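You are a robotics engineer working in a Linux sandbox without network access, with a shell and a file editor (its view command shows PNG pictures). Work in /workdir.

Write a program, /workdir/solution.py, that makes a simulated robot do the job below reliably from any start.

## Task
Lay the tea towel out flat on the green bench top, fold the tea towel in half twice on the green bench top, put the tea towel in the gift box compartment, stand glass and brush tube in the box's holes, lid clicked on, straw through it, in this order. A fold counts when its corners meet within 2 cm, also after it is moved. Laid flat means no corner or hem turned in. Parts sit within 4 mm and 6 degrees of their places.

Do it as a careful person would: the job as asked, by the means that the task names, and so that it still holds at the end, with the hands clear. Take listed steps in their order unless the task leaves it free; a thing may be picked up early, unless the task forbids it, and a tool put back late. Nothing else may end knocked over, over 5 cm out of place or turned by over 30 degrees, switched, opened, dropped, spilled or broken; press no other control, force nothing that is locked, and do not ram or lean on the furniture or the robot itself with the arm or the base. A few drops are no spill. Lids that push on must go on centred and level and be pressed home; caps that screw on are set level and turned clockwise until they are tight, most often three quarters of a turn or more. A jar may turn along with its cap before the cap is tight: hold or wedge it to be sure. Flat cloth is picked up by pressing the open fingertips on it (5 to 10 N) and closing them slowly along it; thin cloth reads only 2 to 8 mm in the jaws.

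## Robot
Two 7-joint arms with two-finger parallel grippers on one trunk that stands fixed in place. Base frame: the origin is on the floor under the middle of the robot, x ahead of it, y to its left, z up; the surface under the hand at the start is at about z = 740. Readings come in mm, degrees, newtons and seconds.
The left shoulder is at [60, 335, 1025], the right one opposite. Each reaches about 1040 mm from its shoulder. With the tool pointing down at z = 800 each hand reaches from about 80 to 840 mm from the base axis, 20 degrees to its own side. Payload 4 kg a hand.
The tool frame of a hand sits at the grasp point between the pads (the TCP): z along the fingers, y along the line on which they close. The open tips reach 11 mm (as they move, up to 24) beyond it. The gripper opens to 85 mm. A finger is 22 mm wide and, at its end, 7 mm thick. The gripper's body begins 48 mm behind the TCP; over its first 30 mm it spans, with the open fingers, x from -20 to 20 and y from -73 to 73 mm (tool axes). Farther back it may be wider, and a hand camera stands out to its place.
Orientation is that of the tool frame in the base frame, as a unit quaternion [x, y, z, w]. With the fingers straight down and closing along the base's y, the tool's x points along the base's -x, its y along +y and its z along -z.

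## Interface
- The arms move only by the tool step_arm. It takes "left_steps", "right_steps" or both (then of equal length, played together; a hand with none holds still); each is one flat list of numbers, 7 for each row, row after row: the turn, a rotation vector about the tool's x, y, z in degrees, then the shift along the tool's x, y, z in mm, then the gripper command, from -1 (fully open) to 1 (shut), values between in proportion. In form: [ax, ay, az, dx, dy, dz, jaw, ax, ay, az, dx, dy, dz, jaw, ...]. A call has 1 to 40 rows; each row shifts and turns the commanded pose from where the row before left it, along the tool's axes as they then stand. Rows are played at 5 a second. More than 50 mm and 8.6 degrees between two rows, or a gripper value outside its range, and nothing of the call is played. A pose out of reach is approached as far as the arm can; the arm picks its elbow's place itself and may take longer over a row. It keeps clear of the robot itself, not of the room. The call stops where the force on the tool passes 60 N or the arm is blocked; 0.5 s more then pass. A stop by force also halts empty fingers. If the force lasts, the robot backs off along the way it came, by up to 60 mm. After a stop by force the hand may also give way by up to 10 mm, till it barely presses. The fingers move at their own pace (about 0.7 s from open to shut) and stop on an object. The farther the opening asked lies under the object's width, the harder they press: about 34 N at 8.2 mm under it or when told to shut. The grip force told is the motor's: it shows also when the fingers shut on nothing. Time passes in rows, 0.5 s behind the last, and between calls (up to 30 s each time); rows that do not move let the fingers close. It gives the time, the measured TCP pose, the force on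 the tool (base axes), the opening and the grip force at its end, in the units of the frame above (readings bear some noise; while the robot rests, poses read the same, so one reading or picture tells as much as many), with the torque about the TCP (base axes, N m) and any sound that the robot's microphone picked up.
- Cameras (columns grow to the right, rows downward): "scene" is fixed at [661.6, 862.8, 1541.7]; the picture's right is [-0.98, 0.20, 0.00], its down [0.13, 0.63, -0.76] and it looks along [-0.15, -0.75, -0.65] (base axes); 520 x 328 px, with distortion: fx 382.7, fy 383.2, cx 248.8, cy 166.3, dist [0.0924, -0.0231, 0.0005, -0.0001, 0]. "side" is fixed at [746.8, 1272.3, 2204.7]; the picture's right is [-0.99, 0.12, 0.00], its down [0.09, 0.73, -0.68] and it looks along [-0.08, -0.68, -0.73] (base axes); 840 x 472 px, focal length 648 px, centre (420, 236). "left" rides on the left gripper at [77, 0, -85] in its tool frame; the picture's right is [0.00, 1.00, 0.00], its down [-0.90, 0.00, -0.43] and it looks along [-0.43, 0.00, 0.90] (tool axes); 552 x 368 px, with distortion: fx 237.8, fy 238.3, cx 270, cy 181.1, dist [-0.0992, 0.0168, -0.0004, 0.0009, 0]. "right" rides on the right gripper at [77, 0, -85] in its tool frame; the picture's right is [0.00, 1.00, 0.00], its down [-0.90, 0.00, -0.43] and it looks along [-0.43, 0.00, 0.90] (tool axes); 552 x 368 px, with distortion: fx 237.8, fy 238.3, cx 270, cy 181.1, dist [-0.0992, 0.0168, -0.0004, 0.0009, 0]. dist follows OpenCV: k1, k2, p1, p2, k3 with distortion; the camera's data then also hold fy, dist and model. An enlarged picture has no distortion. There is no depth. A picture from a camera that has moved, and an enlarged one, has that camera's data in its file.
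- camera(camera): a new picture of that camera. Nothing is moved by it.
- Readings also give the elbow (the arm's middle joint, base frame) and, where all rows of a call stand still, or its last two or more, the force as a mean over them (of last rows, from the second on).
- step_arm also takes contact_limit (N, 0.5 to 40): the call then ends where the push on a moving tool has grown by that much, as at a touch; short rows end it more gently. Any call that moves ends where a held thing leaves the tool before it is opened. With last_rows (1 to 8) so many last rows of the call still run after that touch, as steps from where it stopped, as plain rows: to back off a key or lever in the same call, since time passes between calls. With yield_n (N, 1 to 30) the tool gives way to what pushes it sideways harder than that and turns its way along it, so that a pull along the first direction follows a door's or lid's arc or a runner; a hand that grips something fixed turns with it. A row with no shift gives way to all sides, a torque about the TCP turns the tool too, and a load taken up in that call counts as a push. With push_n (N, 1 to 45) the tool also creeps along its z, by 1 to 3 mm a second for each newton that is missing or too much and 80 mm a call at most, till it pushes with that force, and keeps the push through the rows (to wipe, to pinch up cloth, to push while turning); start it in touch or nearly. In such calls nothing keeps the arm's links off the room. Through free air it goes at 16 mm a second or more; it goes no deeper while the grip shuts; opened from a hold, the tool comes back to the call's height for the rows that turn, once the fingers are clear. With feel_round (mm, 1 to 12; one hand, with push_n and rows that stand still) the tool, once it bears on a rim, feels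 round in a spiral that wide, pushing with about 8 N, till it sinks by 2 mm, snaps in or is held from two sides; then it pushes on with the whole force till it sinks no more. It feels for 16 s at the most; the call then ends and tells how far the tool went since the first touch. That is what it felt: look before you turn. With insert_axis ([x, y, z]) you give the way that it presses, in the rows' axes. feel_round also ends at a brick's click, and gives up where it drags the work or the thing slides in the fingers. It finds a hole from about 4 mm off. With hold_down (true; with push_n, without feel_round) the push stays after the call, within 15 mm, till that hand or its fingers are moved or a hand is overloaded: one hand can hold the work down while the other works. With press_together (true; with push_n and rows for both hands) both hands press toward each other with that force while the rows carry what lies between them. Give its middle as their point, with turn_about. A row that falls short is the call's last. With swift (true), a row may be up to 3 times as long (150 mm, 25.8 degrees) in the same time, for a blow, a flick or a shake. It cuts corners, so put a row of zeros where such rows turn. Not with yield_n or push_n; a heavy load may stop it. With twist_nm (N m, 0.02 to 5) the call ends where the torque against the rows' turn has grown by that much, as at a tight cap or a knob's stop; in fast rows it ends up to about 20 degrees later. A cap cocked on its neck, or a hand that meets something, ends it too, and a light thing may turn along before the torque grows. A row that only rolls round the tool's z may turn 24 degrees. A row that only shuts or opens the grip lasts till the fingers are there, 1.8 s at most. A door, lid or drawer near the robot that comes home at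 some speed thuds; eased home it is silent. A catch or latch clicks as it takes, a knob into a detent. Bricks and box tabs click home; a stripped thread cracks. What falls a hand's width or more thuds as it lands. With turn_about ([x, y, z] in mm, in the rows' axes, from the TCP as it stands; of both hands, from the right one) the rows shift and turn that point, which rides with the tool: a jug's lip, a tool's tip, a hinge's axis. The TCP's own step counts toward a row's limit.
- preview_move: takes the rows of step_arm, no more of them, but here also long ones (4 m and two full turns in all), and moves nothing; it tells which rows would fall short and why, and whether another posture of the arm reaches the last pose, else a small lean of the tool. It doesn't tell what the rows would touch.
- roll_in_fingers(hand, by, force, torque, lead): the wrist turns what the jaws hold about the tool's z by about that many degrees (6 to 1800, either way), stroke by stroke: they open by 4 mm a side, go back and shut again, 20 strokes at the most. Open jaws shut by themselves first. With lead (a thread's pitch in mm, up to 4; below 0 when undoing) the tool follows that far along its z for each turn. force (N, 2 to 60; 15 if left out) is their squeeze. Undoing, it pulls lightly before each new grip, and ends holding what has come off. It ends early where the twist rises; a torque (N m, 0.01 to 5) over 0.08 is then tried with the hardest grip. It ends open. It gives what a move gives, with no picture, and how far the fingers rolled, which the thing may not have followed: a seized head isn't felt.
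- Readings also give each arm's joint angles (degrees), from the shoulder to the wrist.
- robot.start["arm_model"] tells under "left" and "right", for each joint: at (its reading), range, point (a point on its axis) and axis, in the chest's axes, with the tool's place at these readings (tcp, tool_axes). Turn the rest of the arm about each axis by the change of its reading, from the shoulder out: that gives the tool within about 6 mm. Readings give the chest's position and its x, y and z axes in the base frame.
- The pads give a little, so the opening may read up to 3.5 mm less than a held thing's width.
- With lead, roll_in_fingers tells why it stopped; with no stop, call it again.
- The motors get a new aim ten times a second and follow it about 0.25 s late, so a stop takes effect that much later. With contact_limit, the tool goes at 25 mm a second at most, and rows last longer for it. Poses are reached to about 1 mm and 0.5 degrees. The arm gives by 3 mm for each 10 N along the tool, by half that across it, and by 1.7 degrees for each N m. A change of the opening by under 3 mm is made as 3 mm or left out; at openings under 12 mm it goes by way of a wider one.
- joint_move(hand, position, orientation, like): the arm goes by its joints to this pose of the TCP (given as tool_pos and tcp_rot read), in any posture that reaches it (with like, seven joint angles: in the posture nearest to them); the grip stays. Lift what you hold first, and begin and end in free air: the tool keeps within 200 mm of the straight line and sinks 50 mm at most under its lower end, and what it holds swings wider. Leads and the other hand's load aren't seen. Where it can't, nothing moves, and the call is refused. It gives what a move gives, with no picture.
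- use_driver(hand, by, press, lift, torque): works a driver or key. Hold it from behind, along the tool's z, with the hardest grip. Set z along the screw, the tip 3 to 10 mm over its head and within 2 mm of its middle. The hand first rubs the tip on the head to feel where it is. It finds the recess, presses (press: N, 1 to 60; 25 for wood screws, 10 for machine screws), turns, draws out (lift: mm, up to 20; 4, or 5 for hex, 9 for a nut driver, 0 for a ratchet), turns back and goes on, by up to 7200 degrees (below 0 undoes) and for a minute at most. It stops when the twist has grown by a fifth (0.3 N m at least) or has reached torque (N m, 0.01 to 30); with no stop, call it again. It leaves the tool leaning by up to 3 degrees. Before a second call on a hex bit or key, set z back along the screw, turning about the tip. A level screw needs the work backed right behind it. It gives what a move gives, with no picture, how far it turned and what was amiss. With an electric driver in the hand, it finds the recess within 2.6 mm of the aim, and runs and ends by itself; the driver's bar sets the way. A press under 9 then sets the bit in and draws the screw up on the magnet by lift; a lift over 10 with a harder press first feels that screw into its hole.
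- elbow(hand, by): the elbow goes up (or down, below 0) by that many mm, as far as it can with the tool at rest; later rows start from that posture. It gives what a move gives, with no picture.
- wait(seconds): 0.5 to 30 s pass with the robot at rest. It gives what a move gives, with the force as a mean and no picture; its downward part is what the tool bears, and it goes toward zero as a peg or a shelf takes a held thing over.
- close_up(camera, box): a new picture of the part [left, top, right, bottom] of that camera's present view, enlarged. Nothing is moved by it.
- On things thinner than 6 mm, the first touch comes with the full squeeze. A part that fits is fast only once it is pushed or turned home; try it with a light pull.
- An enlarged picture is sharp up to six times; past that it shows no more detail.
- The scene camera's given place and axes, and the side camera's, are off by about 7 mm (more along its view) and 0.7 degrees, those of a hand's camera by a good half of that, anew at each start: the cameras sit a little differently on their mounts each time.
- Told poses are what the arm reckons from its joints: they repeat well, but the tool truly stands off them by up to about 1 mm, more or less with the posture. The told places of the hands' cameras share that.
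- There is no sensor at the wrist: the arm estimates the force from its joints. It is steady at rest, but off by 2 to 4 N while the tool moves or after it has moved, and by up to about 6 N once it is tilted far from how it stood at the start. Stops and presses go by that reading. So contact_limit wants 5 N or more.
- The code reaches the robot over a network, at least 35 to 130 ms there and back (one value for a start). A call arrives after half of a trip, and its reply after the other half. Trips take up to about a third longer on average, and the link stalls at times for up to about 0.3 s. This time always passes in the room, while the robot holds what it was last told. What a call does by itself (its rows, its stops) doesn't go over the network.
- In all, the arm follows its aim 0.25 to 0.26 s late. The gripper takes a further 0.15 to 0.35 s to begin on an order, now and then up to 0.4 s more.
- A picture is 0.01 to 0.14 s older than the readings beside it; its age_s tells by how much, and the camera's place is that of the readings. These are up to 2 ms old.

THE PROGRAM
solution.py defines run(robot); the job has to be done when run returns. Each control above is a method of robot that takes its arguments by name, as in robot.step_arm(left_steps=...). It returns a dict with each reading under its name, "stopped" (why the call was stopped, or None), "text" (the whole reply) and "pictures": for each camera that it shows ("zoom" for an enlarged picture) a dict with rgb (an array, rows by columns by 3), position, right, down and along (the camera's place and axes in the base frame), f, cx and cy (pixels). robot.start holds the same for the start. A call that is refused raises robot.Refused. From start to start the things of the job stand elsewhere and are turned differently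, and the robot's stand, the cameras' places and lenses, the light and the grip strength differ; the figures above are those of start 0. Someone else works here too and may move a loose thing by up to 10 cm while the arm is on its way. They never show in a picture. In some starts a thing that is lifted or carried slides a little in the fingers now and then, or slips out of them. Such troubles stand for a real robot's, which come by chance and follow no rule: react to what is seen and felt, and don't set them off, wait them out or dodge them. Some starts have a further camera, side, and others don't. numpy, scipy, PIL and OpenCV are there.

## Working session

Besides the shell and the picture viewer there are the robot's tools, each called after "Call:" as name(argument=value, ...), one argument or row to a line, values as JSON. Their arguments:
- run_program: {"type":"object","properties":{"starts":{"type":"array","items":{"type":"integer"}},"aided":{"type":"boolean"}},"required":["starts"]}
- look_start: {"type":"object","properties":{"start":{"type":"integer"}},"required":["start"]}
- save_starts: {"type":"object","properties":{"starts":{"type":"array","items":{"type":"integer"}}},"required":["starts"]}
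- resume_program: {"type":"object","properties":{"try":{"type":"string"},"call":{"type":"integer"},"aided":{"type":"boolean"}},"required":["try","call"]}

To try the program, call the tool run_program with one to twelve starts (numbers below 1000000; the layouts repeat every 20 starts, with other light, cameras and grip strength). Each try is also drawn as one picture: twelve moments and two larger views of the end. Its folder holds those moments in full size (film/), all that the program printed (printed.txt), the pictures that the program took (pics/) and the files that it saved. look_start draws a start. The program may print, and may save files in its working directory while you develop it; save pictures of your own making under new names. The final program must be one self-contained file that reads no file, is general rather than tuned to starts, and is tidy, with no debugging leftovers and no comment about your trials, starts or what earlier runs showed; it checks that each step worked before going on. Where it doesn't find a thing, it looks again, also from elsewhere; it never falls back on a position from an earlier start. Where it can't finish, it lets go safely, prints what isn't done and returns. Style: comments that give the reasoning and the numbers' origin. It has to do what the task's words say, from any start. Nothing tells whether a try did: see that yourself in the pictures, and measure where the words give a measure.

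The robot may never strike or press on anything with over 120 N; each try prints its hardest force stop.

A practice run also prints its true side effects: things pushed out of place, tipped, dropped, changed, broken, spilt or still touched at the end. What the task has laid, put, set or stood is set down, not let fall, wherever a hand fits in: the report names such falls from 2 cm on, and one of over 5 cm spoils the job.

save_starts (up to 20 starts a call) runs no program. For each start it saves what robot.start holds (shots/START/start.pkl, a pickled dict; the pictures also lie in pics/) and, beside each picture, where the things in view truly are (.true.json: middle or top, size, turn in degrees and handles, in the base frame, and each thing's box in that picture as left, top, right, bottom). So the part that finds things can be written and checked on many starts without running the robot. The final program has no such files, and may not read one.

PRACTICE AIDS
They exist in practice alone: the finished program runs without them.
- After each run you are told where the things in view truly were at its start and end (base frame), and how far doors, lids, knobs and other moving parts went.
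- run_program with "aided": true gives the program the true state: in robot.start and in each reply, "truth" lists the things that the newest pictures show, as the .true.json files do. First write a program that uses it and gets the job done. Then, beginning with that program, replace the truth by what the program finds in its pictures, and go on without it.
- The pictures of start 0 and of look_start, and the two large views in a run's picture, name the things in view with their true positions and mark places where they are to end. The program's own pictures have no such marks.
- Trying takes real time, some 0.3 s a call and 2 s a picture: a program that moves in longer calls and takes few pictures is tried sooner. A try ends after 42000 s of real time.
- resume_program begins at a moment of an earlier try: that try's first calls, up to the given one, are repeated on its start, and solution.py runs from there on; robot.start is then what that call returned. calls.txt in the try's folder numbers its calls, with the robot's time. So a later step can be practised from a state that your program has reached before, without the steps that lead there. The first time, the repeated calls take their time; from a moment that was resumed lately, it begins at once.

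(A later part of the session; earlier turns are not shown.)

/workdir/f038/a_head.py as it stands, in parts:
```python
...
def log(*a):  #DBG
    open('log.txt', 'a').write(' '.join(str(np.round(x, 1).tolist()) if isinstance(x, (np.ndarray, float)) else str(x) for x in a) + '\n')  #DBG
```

Call:
run_program(
  starts=[500,501,503,506,507,509,510,511,512,513,514,516],
  aided=true,
)

```text
start 500: the program ran to its end; ended at 836 s after 334 calls; force stops 0; side effects: none; picture: runs/038_start500/film.png
truly, at the start (base frame, mm): tea towel middle [381.0, 438.0, 765.0], its own corners [[478.0, 547.0, 762.0], [465.0, 467.0, 747.0], [316.0, 411.0, 777.0], [357.0, 493.0, 779.0]], 17% lying open; green bench top top [630.0, 230.0, 740.0], turned 90.0 degrees; gift box compartment top [529.0, -76.0, 744.0], turned -94.0 degrees; gift box middle [531.0, -40.0, 760.0], turned -94.0 degrees; gift glass middle [297.0, -28.0, 801.0], turned 91.0 degrees; short steel straw middle [298.0, -98.0, 822.0], turned 91.0 degrees; green brush tube middle [299.0, -154.0, 801.0], turned 91.0 degrees; dark gift lid middle [295.0, 54.0, 753.0], turned 91.0 degrees; narrow parts tray middle [297.0, -46.0, 754.0], turned -89.0 degrees
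truly, at the end (base frame, mm): tea towel middle [581.0, 561.0, 752.0], its own corners [[560.0, 394.0, 741.0], [431.0, 480.0, 786.0], [590.0, 547.0, 750.0], [708.0, 775.0, 741.0]], 41% lying open; green bench top top [630.0, 230.0, 740.0], turned 90.0 degrees; gift box compartment top [529.0, -76.0, 744.0], turned -94.0 degrees; gift box middle [531.0, -40.0, 760.0], turned -94.0 degrees; gift glass middle [297.0, -28.0, 801.0], turned 91.0 degrees; short steel straw middle [298.0, -98.0, 822.0], turned 91.0 degrees; green brush tube middle [299.0, -154.0, 801.0], turned 91.0 degrees; dark gift lid middle [295.0, 54.0, 753.0], turned 91.0 degrees
Stopped, as the towel does not lie flat. Not done: the towel, folded twice, in the box; the glass in its hole; the brush tube in its hole; the lid on the glass; the straw through the lid.

start 501: the program ran to its end; ended at 830 s after 332 calls; force stops 0; side effects: none; picture: runs/038_start501/film.png
truly, at the start (base frame, mm): tea towel middle [424.0, 399.0, 760.0], its own corners [[540.0, 507.0, 751.0], [529.0, 403.0, 754.0], [305.0, 335.0, 741.0], [460.0, 445.0, 791.0]], 23% lying open; green bench top top [630.0, 230.0, 740.0], turned 90.0 degrees; gift box compartment top [624.0, -17.0, 744.0], turned 0.0 degrees; gift box middle [588.0, -17.0, 760.0], turned 0.0 degrees; gift glass middle [314.0, -31.0, 801.0], turned 89.0 degrees; short steel straw middle [313.0, -101.0, 822.0], turned 89.0 degrees; green brush tube middle [312.0, -157.0, 801.0], turned 89.0 degrees; dark gift lid middle [314.0, 51.0, 753.0], turned 89.0 degrees; narrow parts tray middle [313.0, -49.0, 754.0], turned -91.0 degrees
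truly, at the end (base frame, mm): tea towel middle [460.0, 418.0, 742.0], its own corners [[318.0, 643.0, 741.0], [614.0, 626.0, 741.0], [604.0, 199.0, 741.0], [316.0, 205.0, 741.0]], 100% lying open; green bench top top [630.0, 230.0, 740.0], turned 90.0 degrees; gift box compartment top [624.0, -17.0, 744.0], turned 0.0 degrees; gift box middle [588.0, -17.0, 760.0], turned 0.0 degrees; gift glass middle [314.0, -31.0, 801.0], turned 89.0 degrees; short steel straw middle [313.0, -101.0, 822.0], turned 89.0 degrees; green brush tube middle [312.0, -157.0, 801.0], turned 89.0 degrees; dark gift lid middle [314.0, 51.0, 753.0], turned 89.0 degrees
Stopped, as the towel does not lie flat. Not done: the towel, folded twice, in the box; the glass in its hole; the brush tube in its hole; the lid on the glass; the straw through the lid.

start 503: the program ran to its end; ended at 824 s after 345 calls; force stops 0; side effects: none; picture: runs/038_start503/film.png
truly, at the start (base frame, mm): tea towel middle [375.0, 412.0, 762.0], its own corners [[497.0, 489.0, 753.0], [481.0, 415.0, 741.0], [270.0, 330.0, 741.0], [430.0, 448.0, 788.0]], 24% lying open; green bench top top [630.0, 230.0, 740.0], turned 90.0 degrees; gift box compartment top [601.0, 103.0, 744.0], turned 103.0 degrees; gift box middle [609.0, 68.0, 760.0], turned 103.0 degrees; gift glass middle [291.0, -44.0, 801.0], turned 90.0 degrees; short steel straw middle [291.0, -114.0, 822.0], turned 90.0 degrees; green brush tube middle [291.0, -170.0, 801.0], turned 90.0 degrees; dark gift lid middle [291.0, 38.0, 753.0], turned 90.0 degrees; narrow parts tray middle [291.0, -62.0, 754.0], turned -90.0 degrees
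truly, at the end (base frame, mm): tea towel middle [457.0, 493.0, 742.0], its own corners [[346.0, 253.0, 742.0], [608.0, 324.0, 753.0], [569.0, 733.0, 750.0], [319.0, 658.0, 762.0]], 94% lying open; green bench top top [630.0, 230.0, 740.0], turned 90.0 degrees; gift box compartment top [602.0, 103.0, 744.0], turned 103.0 degrees; gift box middle [610.0, 68.0, 760.0], turned 103.0 degrees; gift glass middle [291.0, -44.0, 801.0], turned 90.0 degrees; short steel straw middle [291.0, -114.0, 822.0], turned 90.0 degrees; green brush tube middle [291.0, -170.0, 801.0], turned 90.0 degrees; dark gift lid middle [291.0, 38.0, 753.0], turned 90.0 degrees
Stopped, as the towel does not lie flat. Not done: the towel, folded twice, in the box; the glass in its hole; the brush tube in its hole; the lid on the glass; the straw through the lid.

start 506: the program ran to its end; ended at 826 s after 334 calls; force stops 0; side effects: none; picture: runs/038_start506/film.png
truly, at the start (base frame, mm): tea towel middle [412.0, 457.0, 762.0], its own corners [[502.0, 554.0, 743.0], [498.0, 468.0, 741.0], [312.0, 367.0, 741.0], [459.0, 485.0, 771.0]], 22% lying open; green bench top top [630.0, 280.0, 740.0], turned 90.0 degrees; gift box compartment top [581.0, 8.0, 744.0], turned -64.0 degrees; gift box middle [565.0, 40.0, 760.0], turned -64.0 degrees; gift glass middle [302.0, -25.0, 801.0], turned 91.0 degrees; short steel straw middle [303.0, -95.0, 822.0], turned 91.0 degrees; green brush tube middle [303.0, -151.0, 801.0], turned 91.0 degrees; dark gift lid middle [301.0, 57.0, 753.0], turned 91.0 degrees; narrow parts tray middle [302.0, -43.0, 754.0], turned -89.0 degrees
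truly, at the end (base frame, mm): tea towel middle [480.0, 504.0, 743.0], its own corners [[602.0, 737.0, 741.0], [312.0, 685.0, 741.0], [372.0, 262.0, 748.0], [596.0, 357.0, 741.0]], 93% lying open; green bench top top [630.0, 280.0, 740.0], turned 90.0 degrees; gift box compartment top [581.0, 8.0, 744.0], turned -64.0 degrees; gift box middle [565.0, 40.0, 760.0], turned -64.0 degrees; gift glass middle [302.0, -25.0, 801.0], turned 91.0 degrees; short steel straw middle [303.0, -95.0, 822.0], turned 91.0 degrees; green brush tube middle [303.0, -151.0, 801.0], turned 91.0 degrees; dark gift lid middle [301.0, 57.0, 753.0], turned 91.0 degrees
Stopped, as the towel does not lie flat. Not done: the towel, folded twice, in the box; the glass in its hole; the brush tube in its hole; the lid on the glass; the straw through the lid.

start 507: the program ran to its end; ended at 852 s after 337 calls; force stops 0; side effects: none; picture: runs/038_start507/film.png
truly, at the start (base frame, mm): tea towel middle [439.0, 398.0, 762.0], its own corners [[551.0, 497.0, 757.0], [521.0, 409.0, 741.0], [362.0, 295.0, 741.0], [399.0, 457.0, 781.0]], 20% lying open; green bench top top [630.0, 230.0, 740.0], turned 90.0 degrees; gift box compartment top [587.0, -70.0, 744.0], turned -82.0 degrees; gift box middle [582.0, -35.0, 760.0], turned -82.0 degrees; gift glass middle [300.0, -33.0, 801.0], turned 89.0 degrees; short steel straw middle [299.0, -103.0, 822.0], turned 89.0 degrees; green brush tube middle [297.0, -159.0, 801.0], turned 89.0 degrees; dark gift lid middle [302.0, 49.0, 753.0], turned 89.0 degrees; narrow parts tray middle [300.0, -51.0, 754.0], turned -91.0 degrees
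truly, at the end (base frame, mm): tea towel middle [623.0, 572.0, 751.0], its own corners [[609.0, 614.0, 747.0], [691.0, 744.0, 752.0], [568.0, 414.0, 765.0], [593.0, 337.0, 751.0]], 40% lying open; green bench top top [630.0, 230.0, 740.0], turned 90.0 degrees; gift box compartment top [587.0, -70.0, 744.0], turned -82.0 degrees; gift box middle [582.0, -35.0, 760.0], turned -82.0 degrees; gift glass middle [300.0, -33.0, 801.0], turned 89.0 degrees; short steel straw middle [299.0, -103.0, 822.0], turned 89.0 degrees; green brush tube middle [297.0, -159.0, 801.0], turned 89.0 degrees; dark gift lid middle [302.0, 49.0, 753.0], turned 89.0 degrees
Stopped, as the towel does not lie flat. Not done: the towel, folded twice, in the box; the glass in its hole; the brush tube in its hole; the lid on the glass; the straw through the lid.

start 509: the program ran to its end; ended at 886 s after 343 calls; force stops 0; side effects: none; picture: runs/038_start509/film.png
truly, at the start (base frame, mm): tea towel middle [489.0, 417.0, 761.0], its own corners [[629.0, 481.0, 751.0], [611.0, 406.0, 741.0], [372.0, 345.0, 741.0], [468.0, 497.0, 754.0]], 23% lying open; green bench top top [630.0, 230.0, 740.0], turned 90.0 degrees; gift box compartment top [547.0, 77.0, 744.0], turned 93.0 degrees; gift box middle [549.0, 41.0, 760.0], turned 93.0 degrees; gift glass middle [324.0, -96.0, 801.0], turned 90.0 degrees; short steel straw middle [325.0, -166.0, 822.0], turned 90.0 degrees; green brush tube middle [325.0, -222.0, 801.0], turned 90.0 degrees; dark gift lid middle [324.0, -14.0, 753.0], turned 90.0 degrees; narrow parts tray middle [324.0, -114.0, 754.0], turned -90.0 degrees
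truly, at the end (base frame, mm): tea towel middle [470.0, 474.0, 743.0], its own corners [[350.0, 707.0, 741.0], [569.0, 662.0, 741.0], [595.0, 269.0, 766.0], [323.0, 273.0, 741.0]], 90% lying open; green bench top top [630.0, 230.0, 740.0], turned 90.0 degrees; gift box compartment top [552.0, 63.0, 744.0], turned 90.0 degrees; gift box middle [552.0, 27.0, 760.0], turned 90.0 degrees; gift glass middle [324.0, -96.0, 801.0], turned 90.0 degrees; short steel straw middle [325.0, -166.0, 822.0], turned 90.0 degrees; green brush tube middle [325.0, -222.0, 801.0], turned 90.0 degrees; dark gift lid middle [324.0, -14.0, 753.0], turned 90.0 degrees
Stopped, as the towel does not lie flat. Not done: the towel, folded twice, in the box; the glass in its hole; the brush tube in its hole; the lid on the glass; the straw through the lid.

start 510: the program ran to its end; ended at 830 s after 323 calls; force stops 0; side effects: none; picture: runs/038_start510/film.png
truly, at the start (base frame, mm): tea towel middle [373.0, 376.0, 764.0], its own corners [[433.0, 502.0, 755.0], [477.0, 387.0, 741.0], [287.0, 290.0, 741.0], [412.0, 370.0, 763.0]], 21% lying open; green bench top top [630.0, 230.0, 740.0], turned 90.0 degrees; gift box compartment top [537.0, -181.0, 744.0], turned -94.0 degrees; gift box middle [539.0, -145.0, 760.0], turned -94.0 degrees; gift glass middle [303.0, -33.0, 801.0], turned 92.0 degrees; short steel straw middle [305.0, -103.0, 822.0], turned 92.0 degrees; green brush tube middle [307.0, -158.0, 801.0], turned 92.0 degrees; dark gift lid middle [300.0, 49.0, 753.0], turned 92.0 degrees; narrow parts tray middle [303.0, -51.0, 754.0], turned -88.0 degrees
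truly, at the end (base frame, mm): tea towel middle [575.0, 544.0, 749.0], its own corners [[719.0, 772.0, 743.0], [631.0, 518.0, 741.0], [461.0, 430.0, 750.0], [542.0, 443.0, 741.0]], 34% lying open; green bench top top [630.0, 230.0, 740.0], turned 90.0 degrees; gift box compartment top [537.0, -181.0, 744.0], turned -94.0 degrees; gift box middle [539.0, -145.0, 760.0], turned -94.0 degrees; gift glass middle [303.0, -33.0, 801.0], turned 92.0 degrees; short steel straw middle [305.0, -103.0, 822.0], turned 92.0 degrees; green brush tube middle [307.0, -158.0, 801.0], turned 92.0 degrees; dark gift lid middle [300.0, 49.0, 753.0], turned 92.0 degrees
Stopped, as the towel does not lie flat. Not done: the towel, folded twice, in the box; the glass in its hole; the brush tube in its hole; the lid on the glass; the straw through the lid.

start 511: the program ran to its end; ended at 838 s after 334 calls; force stops 0; side effects: none; picture: runs/038_start511/film.png
truly, at the start (base frame, mm): tea towel middle [402.0, 439.0, 764.0], its own corners [[496.0, 541.0, 749.0], [497.0, 487.0, 749.0], [367.0, 382.0, 820.0], [454.0, 518.0, 778.0]], 20% lying open; green bench top top [630.0, 230.0, 740.0], turned 90.0 degrees; gift box compartment top [594.0, 78.0, 744.0], turned 114.0 degrees; gift box middle [609.0, 45.0, 760.0], turned 114.0 degrees; gift glass middle [300.0, -78.0, 801.0], turned 92.0 degrees; short steel straw middle [302.0, -148.0, 822.0], turned 92.0 degrees; green brush tube middle [305.0, -204.0, 801.0], turned 92.0 degrees; dark gift lid middle [297.0, 4.0, 753.0], turned 92.0 degrees; narrow parts tray middle [300.0, -96.0, 754.0], turned -88.0 degrees
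truly, at the end (base frame, mm): tea towel middle [473.0, 470.0, 745.0], its own corners [[335.0, 253.0, 748.0], [582.0, 326.0, 757.0], [559.0, 731.0, 747.0], [547.0, 475.0, 742.0]], 60% lying open; green bench top top [630.0, 230.0, 740.0], turned 90.0 degrees; gift box compartment top [600.0, 69.0, 744.0], turned 112.0 degrees; gift box middle [614.0, 36.0, 760.0], turned 112.0 degrees; gift glass middle [300.0, -78.0, 801.0], turned 92.0 degrees; short steel straw middle [302.0, -148.0, 822.0], turned 92.0 degrees; green brush tube middle [305.0, -204.0, 801.0], turned 92.0 degrees; dark gift lid middle [297.0, 4.0, 753.0], turned 92.0 degrees
Stopped, as the towel does not lie flat. Not done: the towel, folded twice, in the box; the glass in its hole; the brush tube in its hole; the lid on the glass; the straw through the lid.

start 512: the program ran to its end; ended at 874 s after 346 calls; force stops 0; side effects: none; picture: runs/038_start512/film.png
truly, at the start (base frame, mm): tea towel middle [459.0, 380.0, 762.0], its own corners [[592.0, 455.0, 757.0], [560.0, 375.0, 743.0], [359.0, 328.0, 741.0], [433.0, 436.0, 763.0]], 23% lying open; green bench top top [630.0, 230.0, 740.0], turned 90.0 degrees; gift box compartment top [568.0, -44.0, 744.0], turned -72.0 degrees; gift box middle [557.0, -10.0, 760.0], turned -72.0 degrees; gift glass middle [297.0, -73.0, 801.0], turned 92.0 degrees; short steel straw middle [299.0, -143.0, 822.0], turned 92.0 degrees; green brush tube middle [302.0, -199.0, 801.0], turned 92.0 degrees; dark gift lid middle [293.0, 9.0, 753.0], turned 92.0 degrees; narrow parts tray middle [297.0, -91.0, 754.0], turned -88.0 degrees
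truly, at the end (base frame, mm): tea towel middle [450.0, 430.0, 743.0], its own corners [[329.0, 196.0, 741.0], [591.0, 252.0, 753.0], [587.0, 644.0, 742.0], [324.0, 613.0, 757.0]], 92% lying open; green bench top top [630.0, 230.0, 740.0], turned 90.0 degrees; gift box compartment top [568.0, -44.0, 744.0], turned -72.0 degrees; gift box middle [557.0, -10.0, 760.0], turned -72.0 degrees; gift glass middle [297.0, -73.0, 801.0], turned 92.0 degrees; short steel straw middle [299.0, -143.0, 822.0], turned 92.0 degrees; green brush tube middle [302.0, -199.0, 801.0], turned 92.0 degrees; dark gift lid middle [293.0, 9.0, 753.0], turned 92.0 degrees
Stopped, as the towel does not lie flat. Not done: the towel, folded twice, in the box; the glass in its hole; the brush tube in its hole; the lid on the glass; the straw through the lid.

start 513: the program ran to its end; ended at 872 s after 354 calls; force stops 0; side effects: none; picture: runs/038_start513/film.png
truly, at the start (base frame, mm): tea towel middle [399.0, 420.0, 763.0], its own corners [[456.0, 535.0, 741.0], [484.0, 442.0, 741.0], [306.0, 312.0, 742.0], [442.0, 477.0, 784.0]], 22% lying open; green bench top top [630.0, 280.0, 740.0], turned 90.0 degrees; gift box compartment top [566.0, 19.0, 744.0], turned -104.0 degrees; gift box middle [575.0, 54.0, 760.0], turned -104.0 degrees; gift glass middle [313.0, 25.0, 801.0], turned 92.0 degrees; short steel straw middle [315.0, -45.0, 822.0], turned 92.0 degrees; green brush tube middle [316.0, -101.0, 801.0], turned 92.0 degrees; dark gift lid middle [311.0, 107.0, 753.0], turned 92.0 degrees; narrow parts tray middle [314.0, 7.0, 754.0], turned -88.0 degrees
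truly, at the end (base frame, mm): tea towel middle [482.0, 453.0, 744.0], its own corners [[542.0, 722.0, 741.0], [574.0, 470.0, 741.0], [362.0, 227.0, 741.0], [573.0, 325.0, 756.0]], 60% lying open; green bench top top [630.0, 280.0, 740.0], turned 90.0 degrees; gift box compartment top [566.0, 19.0, 744.0], turned -104.0 degrees; gift box middle [575.0, 54.0, 760.0], turned -104.0 degrees; gift glass middle [313.0, 25.0, 801.0], turned 92.0 degrees; short steel straw middle [315.0, -45.0, 822.0], turned 92.0 degrees; green brush tube middle [316.0, -101.0, 801.0], turned 92.0 degrees; dark gift lid middle [311.0, 107.0, 753.0], turned 92.0 degrees
Stopped, as the towel does not lie flat. Not done: the towel, folded twice, in the box; the glass in its hole; the brush tube in its hole; the lid on the glass; the straw through the lid.

start 514: the program ran to its end; ended at 888 s after 338 calls; force stops 0; side effects: none; picture: runs/038_start514/film.png
truly, at the start (base frame, mm): tea towel middle [418.0, 414.0, 763.0], its own corners [[509.0, 533.0, 757.0], [511.0, 452.0, 741.0], [336.0, 317.0, 741.0], [471.0, 474.0, 782.0]], 22% lying open; green bench top top [630.0, 230.0, 740.0], turned 90.0 degrees; gift box compartment top [565.0, 40.0, 744.0], turned 114.0 degrees; gift box middle [580.0, 7.0, 760.0], turned 114.0 degrees; gift glass middle [306.0, -44.0, 801.0], turned 96.0 degrees; short steel straw middle [313.0, -114.0, 822.0], turned 96.0 degrees; green brush tube middle [319.0, -169.0, 801.0], turned 96.0 degrees; dark gift lid middle [297.0, 37.0, 753.0], turned 96.0 degrees; narrow parts tray middle [308.0, -62.0, 754.0], turned -84.0 degrees
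truly, at the end (base frame, mm): tea towel middle [450.0, 454.0, 742.0], its own corners [[336.0, 226.0, 741.0], [588.0, 283.0, 741.0], [580.0, 675.0, 752.0], [286.0, 658.0, 741.0]], 96% lying open; green bench top top [630.0, 230.0, 740.0], turned 90.0 degrees; gift box compartment top [569.0, 37.0, 744.0], turned 113.0 degrees; gift box middle [583.0, 3.0, 760.0], turned 113.0 degrees; gift glass middle [306.0, -44.0, 801.0], turned 96.0 degrees; short steel straw middle [313.0, -114.0, 822.0], turned 96.0 degrees; green brush tube middle [319.0, -169.0, 801.0], turned 96.0 degrees; dark gift lid middle [297.0, 37.0, 753.0], turned 96.0 degrees
Stopped, as the towel does not lie flat. Not done: the towel, folded twice, in the box; the glass in its hole; the brush tube in its hole; the lid on the glass; the straw through the lid.

start 516: the program ran to its end; ended at 830 s after 315 calls; force stops 0; side effects: none; picture: runs/038_start516/film.png
truly, at the start (base frame, mm): tea towel middle [469.0, 420.0, 760.0], its own corners [[582.0, 521.0, 766.0], [568.0, 446.0, 750.0], [395.0, 293.0, 741.0], [496.0, 473.0, 776.0]], 23% lying open; green bench top top [630.0, 230.0, 740.0], turned 90.0 degrees; gift box compartment top [551.0, 123.0, 744.0], turned 86.0 degrees; gift box middle [549.0, 87.0, 760.0], turned 86.0 degrees; gift glass middle [299.0, -66.0, 801.0], turned 87.0 degrees; short steel straw middle [295.0, -135.0, 822.0], turned 87.0 degrees; green brush tube middle [292.0, -191.0, 801.0], turned 87.0 degrees; dark gift lid middle [304.0, 16.0, 753.0], turned 87.0 degrees; narrow parts tray middle [298.0, -84.0, 754.0], turned -93.0 degrees
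truly, at the end (base frame, mm): tea towel middle [597.0, 622.0, 757.0], its own corners [[493.0, 591.0, 742.0], [562.0, 407.0, 743.0], [547.0, 650.0, 766.0], [699.0, 818.0, 755.0]], 33% lying open; green bench top top [630.0, 230.0, 740.0], turned 90.0 degrees; gift box compartment top [551.0, 123.0, 744.0], turned 86.0 degrees; gift box middle [549.0, 87.0, 760.0], turned 86.0 degrees; gift glass middle [299.0, -66.0, 801.0], turned 87.0 degrees; short steel straw middle [295.0, -135.0, 822.0], turned 87.0 degrees; green brush tube middle [292.0, -191.0, 801.0], turned 87.0 degrees; dark gift lid middle [304.0, 16.0, 753.0], turned 87.0 degrees
Stopped, as the towel does not lie flat. Not done: the towel, folded twice, in the box; the glass in its hole; the brush tube in its hole; the lid on the glass; the straw through the lid.
```

```bash
cd /workdir; cat > dev/rounds.py <<'EOF'
import sys,re,glob,ast,numpy as np
R=[]
for d in sorted(sum([glob.glob(f'/workdir/runs/{r}_start*') for r in sys.argv[1].split(',')],[])):
    L=open(d+'/log.txt').read().split('\n'); true=None; cur=None; start=var=lng=None
    for i,l in enumerate(L):
        if l.startswith('LOOK'): shot=int(l.split()[1])
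        if l.startswith('     true'): true=np.array(ast.literal_eval(l[10:l.index(' open')]))
        if l.startswith('START'): start=l.split()[1]; cur=None
        if l.startswith('LONG'): lng=int(l.split()[1]); cur=None
        if l.startswith('SLANT'): sl=float(l.split()[1])
        if l.startswith('VAR'): var=l[4:].replace(' ','')
        if l.startswith('THIRD'):
            c=np.array(ast.literal_eval(l[6:l.index(']')+1])); k=int(np.argmin(np.linalg.norm(true[:,:2]-c,axis=1)))
            cur=dict(run=d.split('start')[1],shot=shot,start=start,L=lng,var=var,ear=k%2,sl=sl,off=int(np.linalg.norm(true[k,:2]-c)),st=[],pull=[],fail=''); R.append(cur)
        if cur and l.startswith('STROKE'): cur['pull'].append(int(l.split()[1]))
        if cur and l.startswith('FAILED'): cur['fail']+=l[7:40]
        if cur and l.startswith('STATE'):
            a=[ast.literal_eval(x) for x in re.findall(r'\[[^]]*\]',l)]; w=l.split(); share=float(w[1]); skew=int(w[w.index('skew')+1])
            ok=share>=0.97 and min(a[0])>340 and min(a[1][0],a[1][2])>278 and abs(skew)<20
            cur['st'].append(dict(ok=ok,p=a[0],s=a[1],skew=skew,z=a[2],share=share,shot=shot))
if __name__=='__main__':
    for r in sorted(R,key=lambda r:(r['sl']>=0.07,r['ear'],r['run'],r['shot'])):
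        s=r['st']; last=s[-1] if s else None
        print(r['run'],'#%d'%r['shot'],r['start'][:2],r['L'],r['var'],'ear' if r['ear'] else 'bk','S',r['sl'],'off',r['off'],''.join('+' if x['ok'] else '-' for x in s),r['pull'][:1],last and (last['p'],last['skew'],last['z']),r['fail'])
EOF
python3 dev/rounds.py 038 | tr -d "'" | sed 's/, /,/g'
```

```text
506 #27 RF 452 32(45,0) bk S -0.2 off 11 -- [22] ([555,492,411,175],1,[1,10,1,1]) 
514 #30 RF 451 55(38,20) bk S -0.3 off 15 - [] ([272,490,0,0],41,[1,3,1,1]) 
514 #45 RF 480 55(30,30) bk S -0.2 off 39 -- [22] ([344,459,207,9],-8,[1,17,1,3]) 
514 #49 to 475 32(45,0) bk S -0.2 off 4  [] None the towel does not lie flat [lay
500 #28 RF 493 55(38,20) ear S -0.4 off 1 +++ [0] ([522,542,533,522],5,[9,1,1,10]) 
500 #33 RF 484 32(30,30) ear S -0.4 off 1 -++ [22] ([528,416,434,526],15,[1,13,19,2]) 
500 #38 RF 448 32(45,0) ear S -0.4 off 4 - [] ([4,598,544,243],-27,[1,2,1,1]) 
501 #15 to 498 55(30,30) ear S -0.4 off 19 --- [22] ([555,443,477,297],21,[9,1,1,1]) 
501 #24 to 491 32(38,20) ear S -0.2 off 1 - [] ([27,272,549,121],-18,[17,1,3,22]) 
501 #27 to 494 55(30,30) ear S -0.4 off 0 --+ [0] ([445,483,562,441],16,[1,1,1,1]) 
501 #32 to 488 55(45,0) ear S -0.2 off 1 +++ [22] ([567,468,423,531],14,[1,1,1,1]) 
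501 #38 to 499 32(38,20) ear S -0.4 off 1 -++ [0] ([429,522,571,432],15,[1,1,4,1]) 
501 #43 to 504 32(30,30) ear S -0.2 off 16 +-- [22] ([544,461,425,299],16,[1,3,1,1]) 
501 #49 to 497 55(45,0) ear S -0.4 off 1 - [0] ([112,540,508,454],19,[2,1,1,1]) the towel does not lie flat [lay
503 #13 to 498 32(30,30) ear S -0.5 off 0 +++ [22] ([450,519,481,450],14,[1,13,1,1]) 
503 #18 to 489 55(45,0) ear S -0.4 off 3 -++ [0] ([515,483,470,562],13,[6,1,1,5]) 
507 #15 to 460 55(45,0) ear S -0.3 off 0 --+ [0] ([456,463,468,542],13,[8,4,6,1]) 
507 #30 to 496 32(38,20) ear S -0.3 off 10 --- [0] ([477,9,510,180],33,[5,27,8,1]) 
507 #36 to 509 32(30,30) ear S -0.3 off 24 - [] ([0,0,0,510],-112,[17,1,35,7]) the towel slipped out of the fing
507 #43 to 498 55(45,0) ear S -0.2 off 1 --- [0] ([522,252,495,535],26,[5,20,9,1]) 
507 #48 to 509 55(38,20) ear S -0.2 off 5 -- [22] ([443,564,531,380],28,[16,1,6,18]) 
509 #13 to 498 32(30,30) ear S -0.4 off 36 --- [0] ([472,497,533,148],38,[11,1,1,1]) 
509 #19 to 505 32(45,0) ear S -0.4 off 0 +++ [22] ([567,432,479,569],15,[3,7,11,1]) 
509 #27 to 509 55(30,30) ear S -0.2 off 39 -- [22] ([479,497,506,99],37,[19,1,1,1]) 
509 #31 to 510 32(45,0) ear S -0.4 off 22 --- [0] ([450,344,481,236],27,[1,12,16,1]) 
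509 #37 to 504 32(38,20) ear S -0.4 off 1 --- [22] ([488,391,501,481],21,[2,12,17,1]) 
509 #42 to 500 55(30,30) ear S -0.4 off 1 --- [0] ([418,144,454,501],38,[1,1,14,1]) 
509 #51 to 480 32(38,20) ear S -0.4 off 40  [] None the towel does not lie flat [lay
510 #15 to 503 55(38,20) ear S -0.3 off 1 -++ [22] ([486,470,477,562],11,[1,1,12,1]) 
510 #21 to 500 32(30,30) ear S -0.4 off 0 -++ [0] ([488,456,513,544],15,[1,1,13,1]) 
510 #26 to 477 32(45,0) ear S -0.4 off 0 +++ [22] ([517,461,488,524],11,[1,1,12,1]) 
510 #34 to 482 55(30,30) ear S -0.2 off 0 --+ [22] ([477,558,564,427],11,[2,1,3,1]) 
510 #39 RF 503 32(45,0) ear S -0.3 off 2 --+ [0] ([553,454,495,564],16,[6,1,8,1]) 
511 #32 RF 477 55(45,0) ear S -0.0 off 1 --+ [0] ([429,582,531,402],14,[6,1,1,1]) 
511 #40 to 482 32(30,30) ear S -0.3 off 19 --- [0] ([501,474,456,270],22,[4,1,2,1]) 
511 #45 to 491 55(45,0) ear S -0.3 off 17 -++ [22] ([488,477,452,542],17,[1,1,7,1]) 
512 #13 to 480 55(30,30) ear S -0.7 off 2 - [] ([0,0,562,492],46,[1,1,1,3]) 
512 #16 RF 473 32(45,0) ear S -0.5 off 18 --- [0] ([533,501,454,175],26,[1,1,2,1]) 
512 #32 to 503 32(38,20) ear S -0.4 off 20 --- [22] ([517,580,580,195],17,[6,1,8,1]) 
513 #13 to 496 55(38,20) ear S -0.3 off 33 -- [0] ([490,470,472,78],36,[3,1,8,1]) 
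513 #17 to 515 32(30,30) ear S -0.3 off 36 -- [22] ([522,472,441,101],30,[9,1,2,1]) 
513 #26 to 485 32(45,0) ear S -0.4 off 1 --+ [0] ([445,510,537,382],19,[7,7,3,1]) 
513 #35 to 487 55(38,20) ear S -0.5 off 2 -++ [22] ([389,528,517,463],13,[7,11,1,1]) 
513 #44 to 457 32(45,0) ear S 0.0 off 37 --- [22] ([510,416,443,0],45,[8,1,4,9]) 
516 #32 RF 481 32(45,0) ear S -0.3 off 1 -++ [22] ([569,492,447,472],11,[5,1,3,1]) 
516 #37 to 495 32(38,20) ear S -0.2 off 2 -++ [0] ([483,524,492,456],14,[6,1,2,1]) 
516 #42 RF 468 55(30,30) ear S -0.3 off 3 --- [22] ([533,504,488,470],20,[7,2,4,1]) 
516 #47 to 500 55(45,0) ear S -0.4 off 2 --+ [0] ([429,513,501,481],16,[7,1,3,1]) 
500 #17 to 451 32(38,20) bk S 0.3 off 5 - [] ([447,544,74,184],-7,[1,3,1,1]) 
500 #20 RN 468 32(30,30) bk S 0.3 off 14 +++ [0] ([587,477,499,621],-7,[1,7,3,10]) 
500 #25 to 466 55(45,0) bk S 0.2 off 31 - [] ([42,445,504,189],9,[2,1,2,1]) 
509 #47 RN 443 55(45,0) bk S 0.3 off 7 -- [22] ([501,465,497,177],26,[11,1,1,1]) 
510 #31 RN 456 55(38,20) bk S 0.4 off 65 - [] ([0,265,569,200],6,[3,1,1,5]) 
511 #17 to 472 32(45,0) bk S 0.2 off 2 +++ [22] ([501,585,542,414],-6,[1,4,6,2]) 
511 #22 to 467 32(38,20) bk S 0.3 off 12 -++ [0] ([508,526,571,513],-5,[1,1,5,6]) 
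511 #27 RN 477 55(30,30) bk S 0.3 off 12 +++ [22] ([589,459,506,589],-5,[1,4,1,3]) 
516 #17 to 479 32(45,0) bk S 0.2 off 4 +++ [0] ([490,560,490,434],-5,[6,2,1,1]) 
516 #22 RN 487 55(38,20) bk S 0.3 off 2 -++ [22] ([546,497,443,537],-7,[1,3,6,1]) 
516 #27 RN 428 55(30,30) bk S 0.3 off 5 -++ [0] ([459,648,524,477],-7,[1,9,1,3]) 
500 #41 RF 491 55(38,20) ear S 0.4 off 3 --- [22] ([0,567,573,405],-44,[9,5,11,1]) 
501 #21 to 476 32(45,0) ear S 0.1 off 15 - [] ([281,459,0,319],-189,[14,14,2,2]) 
503 #33 to 491 55(38,20) ear S 0.2 off 3 -- [22] ([540,542,144,477],-20,[12,2,23,7]) 
503 #37 to 474 32(30,30) ear S 0.5 off 3 --- [0] ([76,519,92,400],-48,[22,1,21,7]) 
503 #43 to 506 32(45,0) ear S 0.5 off 7 - [] ([225,0,328,0],104,[1,1,1,11]) the towel could not be pinched [
503 #50 to 497 55(38,20) ear S 0.5 off 21 -- [22] ([396,540,128,461],-38,[24,1,18,11]) 
503 #54 to 501 55(30,30) ear S 0.4 off 15 - [0] ([27,562,63,256],-67,[13,1,22,10]) the towel does not lie flat [lay
506 #13 to 491 32(45,0) ear S 0.5 off 3 --- [0] ([490,571,519,441],-26,[1,1,1,18]) 
506 #18 RN 471 55(38,20) ear S 0.4 off 4 --+ [22] ([429,470,486,569],-18,[5,3,1,1]) 
506 #24 to 495 55(30,30) ear S 0.5 off 40 - [] ([0,562,292,63],-48,[2,1,7,1]) 
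506 #31 to 495 32(38,20) ear S 0.3 off 25 -- [0] ([60,531,400,438],-38,[12,1,1,10]) 
506 #36 to 507 55(30,30) ear S 0.3 off 31 -- [22] ([213,526,488,441],-31,[1,1,1,9]) 
506 #41 to 510 55(45,0) ear S 0.3 off 41 --- [0] ([153,519,398,486],-42,[1,3,1,6]) 
506 #47 to 508 32(38,20) ear S 0.3 off 32 - [] ([123,524,373,171],-57,[1,1,1,10]) 
506 #50 RN 494 32(30,30) ear S 0.3 off 45 -- [0] ([0,454,400,87],-51,[1,7,1,1]) the towel does not lie flat [lay
509 #24 RF 436 55(38,20) ear S 0.5 off 5 - [] ([29,425,103,103],-107,[1,1,9,9]) 
510 #44 RF 433 32(38,20) ear S 0.5 off 8 - [] ([526,436,83,83],-117,[12,1,1,1]) 
510 #47 to 478 55(30,30) ear S 0.6 off 7 - [] ([490,427,0,193],-156,[9,8,8,8]) 
511 #37 to 483 32(38,20) ear S 0.2 off 15 - [] ([9,470,155,96],-132,[13,10,7,7]) 
511 #50 to 494 55(38,20) ear S 0.2 off 18  [] None the towel does not lie flat [lay
512 #44 to 478 55(30,30) ear S 0.4 off 13 --- [0] ([481,526,159,409],-20,[16,1,17,2]) 
512 #49 RN 497 55(45,0) ear S 0.3 off 27 - [] ([355,504,261,231],-41,[14,3,19,1]) 
512 #52 RN 496 32(38,20) ear S 0.2 off 18  [] None the towel does not lie flat [lay
513 #41 to 479 55(30,30) ear S 0.2 off 13 - [] ([99,526,0,317],-140,[14,6,1,1]) 
513 #49 to 494 32(38,20) ear S 0.2 off 35 - [] ([0,393,2,141],-126,[16,1,7,7]) 
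513 #52 to 506 55(30,30) ear S 0.2 off 33  [] None the towel does not lie flat [lay
514 #17 to 450 32(38,20) ear S 0.6 off 3 --- [0] ([474,492,470,119],-19,[1,9,1,1]) 
514 #22 RN 449 32(30,30) ear S 0.5 off 23 - [] ([166,549,486,324],-22,[1,1,1,15]) 
514 #25 RN 488 55(45,0) ear S 0.4 off 1 --- [0] ([582,486,371,447],-23,[1,14,1,5]) 
514 #33 to 454 32(30,30) ear S 0.2 off 3 --+ [0] ([542,477,411,441],-14,[1,20,1,1]) 
514 #38 RN 505 32(45,0) ear S 0.3 off 24 -- [22] ([216,499,544,490],-26,[1,1,1,16]) 
514 #42 to 497 55(38,20) ear S 0.6 off 24 - [] ([182,542,540,369],-44,[1,1,1,47]) 
```

```bash
cd /workdir; grep -h '^START' runs/038*/log.txt | sort | uniq -c; grep -H 'FAILED\|STOP\|SHORT\|UNWIND\|TEXT\|CRASH' runs/038*/log.txt | grep -v 'does not lie flat\|left the tool' | sed 's/runs.038_start//; s/.log.txt//' | cut -c1-220; for d in runs/038*; do echo -n "${d: -3}: "; grep -E '^(LONG|START|SLANT|FAILED)' $d/log.txt | sed -E 's/LONG ([0-9]+).*/L\1/; s/START (..)[^ ]* (.).*/\1\2/; s/SLANT -.*/<L>/; s/SLANT.*/<R>/; s/FAILED.*/FAIL/' | tr '\n' ' '; echo; done
```

```text
     17 START RF True
     14 START RN True
     96 START tongue False
      1 START tongue True
500:  UNWIND left [159.2, -63.8, 121.5, 80.4, 56.0, 67.3, -0.5]
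500:  SHORT [('left', array([565.2, 609.2, 842.1]), array([566., 596., 840., 262.,   0.,   0.,  72.]), [-13.6, 48.0, 27.7, 76.2, -21.7, 59.9, -38.9]), ('right', array([570.6, 204.7, 836.5]), array([565., 217., 842., -69.
501:  UNWIND left [114.9, -53.6, 121.4, 87.8, 48.6, 66.6, -67.8]
501:  UNWIND left [117.4, -50.8, 127.9, 87.6, 43.3, 63.1, -61.5]
501:  UNWIND left [117.3, -50.4, 128.4, 88.0, 42.7, 62.6, -64.6]
503:  TEXT right hand out of reach, approached as far as the arm can: row 6 (row 6: the arm would meet the other arm; short by 39.0 mm and 5.0 degrees)
503:  SHORT [('right', array([392.9, 457.2, 844.4]), array([ 391.,  483.,  815., -136.,   28.,   27.,   58.]), [64.1, 70.4, -30.9, 38.5, 57.6, 49.8, -49.3])]
503:FAILED the arm does not reach its aim ['lay_flat', 'stretch', 'take', 'pinch', 'hover', 'move']
503:  TEXT right hand out of reach, approached as far as the arm can: row 1 (row 1: the arm would meet the other arm; short by 35.0 mm and 0.0 degrees)
503:  SHORT [('right', array([393.6, 457.2, 844.8]), array([ 480., -335., 1100., -180.,    0.,    0.,   58.]), [64.1, 70.4, -30.9, 38.6, 57.6, 49.7, -49.3])]
503:FAILED the towel could not be pinched ['lay_flat', 'open_up', 'take']
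503:  TEXT right hand out of reach, approached as far as the arm can: row 6 (row 6: the arm would meet the other arm; short by 26.0 mm and 3.0 degrees)
503:  SHORT [('right', array([353.1, 477.2, 829.5]), array([ 349.,  496.,  816., -133.,   26.,   27.,   58.]), [72.1, 70.3, -13.1, 36.8, 38.7, 45.7, -45.1])]
507:  TEXT right hand out of reach, approached as far as the arm can: row 6 (row 6: the arm would meet the other arm; short by 17.0 mm and 1.0 degrees)
507:  SHORT [('right', array([366.9, 416.9, 828.7]), array([ 360.,  426.,  816., -135.,   16.,   16.,   58.]), [61.2, 73.8, -47.2, 32.8, 60.7, 66.0, -43.5])]
507:  TEXT right hand out of reach, approached as far as the arm can: row 1 (row 1: the arm would meet the other arm; short by 20.0 mm and 1.0 degrees)
507:  SHORT [('right', array([367.4, 416.8, 829. ]), array([ 360.,  426.,  770., -135.,   15.,   15.,   58.]), [61.2, 73.7, -47.2, 32.8, 60.7, 66.0, -43.5])]
507:FAILED the arm does not reach its aim ['lay_flat', 'stretch', 'take', 'pinch', 'move']
507:FAILED the towel slipped out of the fingers ['lay_flat', 'open_up', 'lay', 'go']
507:  UNWIND left [134.9, -71.0, 131.2, 33.3, 48.7, 71.5, -36.7]
509:  UNWIND left [112.4, -50.6, 125.7, 90.2, 44.7, 62.8, -55.5]
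509:  UNWIND left [122.6, -48.1, 146.2, 79.3, 28.5, 60.9, -46.3]
509:  TEXT left hand out of reach, approached as far as the arm can: row 15 (row 15: the arm would meet the other arm; short by 15.0 mm and 4.0 degrees)
509:  SHORT [('left', array([ 483.3,  347.1, 1093. ]), array([ 480.,  335., 1100.,  180.,    0.,    0.,   72.]), [21.5, 15.3, 32.6, 81.9, -8.4, 84.1, 7.5])]
510:  UNWIND left [125.1, -44.1, 145.1, 88.9, 28.4, 55.7, -42.4]
510:  UNWIND left [125.9, -44.6, 146.1, 87.2, 27.9, 56.9, -47.7]
510:  UNWIND left [117.5, -45.6, 129.0, 97.5, 41.0, 57.3, -61.6]
512:  UNWIND left [131.8, -71.2, 130.0, 34.8, 50.8, 67.7, -35.5]
512:  UNWIND left [132.3, -70.4, 133.6, 35.2, 47.3, 66.0, -34.9]
512:  TEXT left hand out of reach, approached as far as the arm can: row 14 (row 14: the arm would meet the other arm; short by 8.0 mm and 2.0 degrees)
513:  UNWIND left [114.2, -55.4, 130.3, 74.6, 42.4, 68.7, -42.8]
514:  UNWIND left [115.9, -49.1, 133.4, 86.7, 38.6, 61.1, -49.3]
500: toF L389 toF L450 toF L451 <R> RNT L468 <R> toT L466 <R> RFT L493 <L> RFT L484 <L> RFT L448 <L> RFT L491 <R> RFT L416 toF L439 toF L403 FAIL 
501: toF L460 toF L498 <L> toF L476 <R> toF L491 <L> toF L494 <L> toF L488 <L> toF L499 <L> toF L504 <L> toF L497 <L> FAIL 
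503: toF L498 <L> toF L489 <L> RFT L473 FAIL toF L432 toF L449 toF L491 <R> toF L474 <R> toF L506 <R> FAIL toF L497 <R> toF L501 <R> FAIL 
506: toF L491 <R> RNT L471 <R> toF L495 <R> RFT L452 <L> toF L495 <R> toF L507 <R> toF L510 <R> toF L508 <R> RNT L494 <R> FAIL 
507: toF L434 toF L460 <L> RFT L507 FAIL toF L432 toF L436 toF L496 <L> toF L509 <L> FAIL toF L498 <L> toF L509 <L> toF L442 toF L401 toF L412 toF L430 FAIL 
509: toF L498 <L> toF L505 <L> RFT L436 <R> toF L509 <L> toF L510 <L> toF L504 <L> toF L500 <L> RNT L443 <R> toF L480 <L> FAIL 
510: toF L458 toF L503 <L> toF L500 <L> toF L477 <L> RNT L456 <R> toF L482 <L> RFT L503 <L> RFT L433 <R> toF L478 <R> toF L437 FAIL 
511: toF L429 toF L448 toF L472 <R> toF L467 <R> RNT L477 <R> RFT L477 <L> toF L483 <R> toF L482 <L> toF L491 <L> toF L494 <R> FAIL 
512: toF L480 <L> RFT L473 <L> toF L398 toF L432 toF L403 toF L425 toF L503 <L> toF L413 toF L358 toF L426 toF L478 <R> RNT L497 <R> RNT L496 <R> FAIL 
513: toF L496 <L> toF L515 <L> toF L434 toF L418 toF L485 <L> toF L436 toF L370 toF L487 <L> toF L479 <R> toF L457 <R> toF L494 <R> toF L506 <R> FAIL 
514: toF L420 toF L456 toF L450 <R> RNT L449 <R> RNT L488 <R> RFT L451 <L> toF L454 <R> RNT L505 <R> toF L497 <R> RFT L480 <L> toF L475 <L> FAIL 
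516: toF L426 toF L445 toF L479 <R> RNT L487 <R> RNT L428 <R> RFT L481 <L> toF L495 <L> RFT L468 <L> toF L500 <L> RNT L417 FAIL 
```

```bash
cd /workdir; grep -v PINCH runs/038_start501/log.txt | sed -n '26,62p' | cut -c1-200
```

```text
STATE 1.0 patches [299, 443, 463, 126] sides [297, 435, 265, 422] skew 24 z [16, 1, 1, 1] at [11.0, 16.0]
STROKE 22
LOOK 17 state t 154.1 real 1257 ['whole', 1.03, [473.0, 431.0], 87, 449, 302]
     true [[609, 203, 749], [317, 222, 741], [339, 655, 741], [614, 620, 741]] open 1.0 top 749.0 sides [292, 433, 277, 417] diag 526 496
STATE 1.0 patches [558, 436, 474, 290] sides [296, 435, 277, 441] skew 21 z [9, 1, 1, 1] at [24.0, 24.0]
STROKE 22
LOOK 18 state t 168.8 real 1305 ['', 1.03, [524.0, 496.0], 84, 451, 300]
     true [[645, 258, 749], [355, 298, 741], [405, 727, 741], [677, 675, 741]] open 1.0 top 749.0 sides [292, 431, 276, 418] diag 526 495
LOOK 19 state t 170.5 real 1309 ['whole', 1.03, [524.0, 495.0], 84, 449, 301]
     true [[645, 258, 749], [355, 298, 741], [405, 727, 741], [677, 675, 741]] open 1.0 top 749.0 sides [292, 431, 276, 418] diag 526 495
STATE 1.0 patches [555, 443, 477, 297] sides [294, 434, 278, 440] skew 21 z [9, 1, 1, 1] at [74.0, 87.0]
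START tongue False
LOOK 20 tail t 192.6 real 1477 ['', 0.18, [527.0, 445.0], 63, 227, 129]
     true [[720, 760, 797], [628, 572, 741], [436, 364, 746], [527, 484, 741]] open 0.31 top 797.0 sides [216, 283, 150, 341] diag 489 133
LONG 476 [435.5, 363.6]
VAR 32 (45, 0)
LOOK 21 diag t 211.9 real 1709 ['', 0.52, [470.0, 391.0], 65, 464, 220]
     true [[486, 635, 745], [558, 351, 741], [256, 209, 773], [497, 217, 756]] open 0.53 top 773.0 sides [293, 335, 241, 418] diag 484 147
SLANT 0.1
THIRD [496.5, 201.5] 416 [0.5, 15.5]
  STOP stopped in row 5 (left hand): the held thing left the tool; the commanded pose is now the measured one
LOOK 22 state t 249.7 real 2044 ['whole', 0.62, [442.0, 380.0], 98, 454, 289]
     true [[552, 621, 742], [589, 343, 741], [343, 144, 754], [588, 228, 754]] open 0.62 top 762.0 sides [280, 316, 259, 394] diag 520 115
STATE 0.6 patches [281, 459, 0, 319] sides [269, 430, 106, 407] skew -189 z [14, 14, 2, 2] at [-8.0, -28.0]
START tongue False
LOOK 23 tail t 272.9 real 2298 ['', 0.22, [501.0, 484.0], 16, 268, 160]
     true [[724, 765, 773], [644, 609, 741], [396, 381, 760], [631, 457, 754]] open 0.37 top 781.0 sides [178, 337, 247, 322] diag 505 153
LONG 491 [398.2, 375.9]
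VAR 32 (38, 20)
LOOK 24 diag t 291.9 real 2566 ['', 0.54, [475.0, 386.0], 61, 458, 219]
     true [[511, 627, 741], [590, 373, 741], [258, 211, 782], [488, 210, 756]] open 0.55 top 782.0 sides [266, 371, 231, 417] diag 488 192
SLANT -0.2
THIRD [589.5, 374.0] 366 [0.5, -1.0]
LOOK 25 state t 313.8 real 2862 ['whole', 0.78, [468.0, 411.0], 94, 440, 262]
     true [[325, 618, 743], [554, 625, 762], [533, 214, 757], [402, 205, 741]] open 0.75 top 771.0 sides [229, 411, 132, 420] diag 454 447
STATE 0.8 patches [27, 272, 549, 121] sides [182, 422, 261, 405] skew -18 z [17, 1, 3, 22] at [18.0, 4.0]
START tongue False
```

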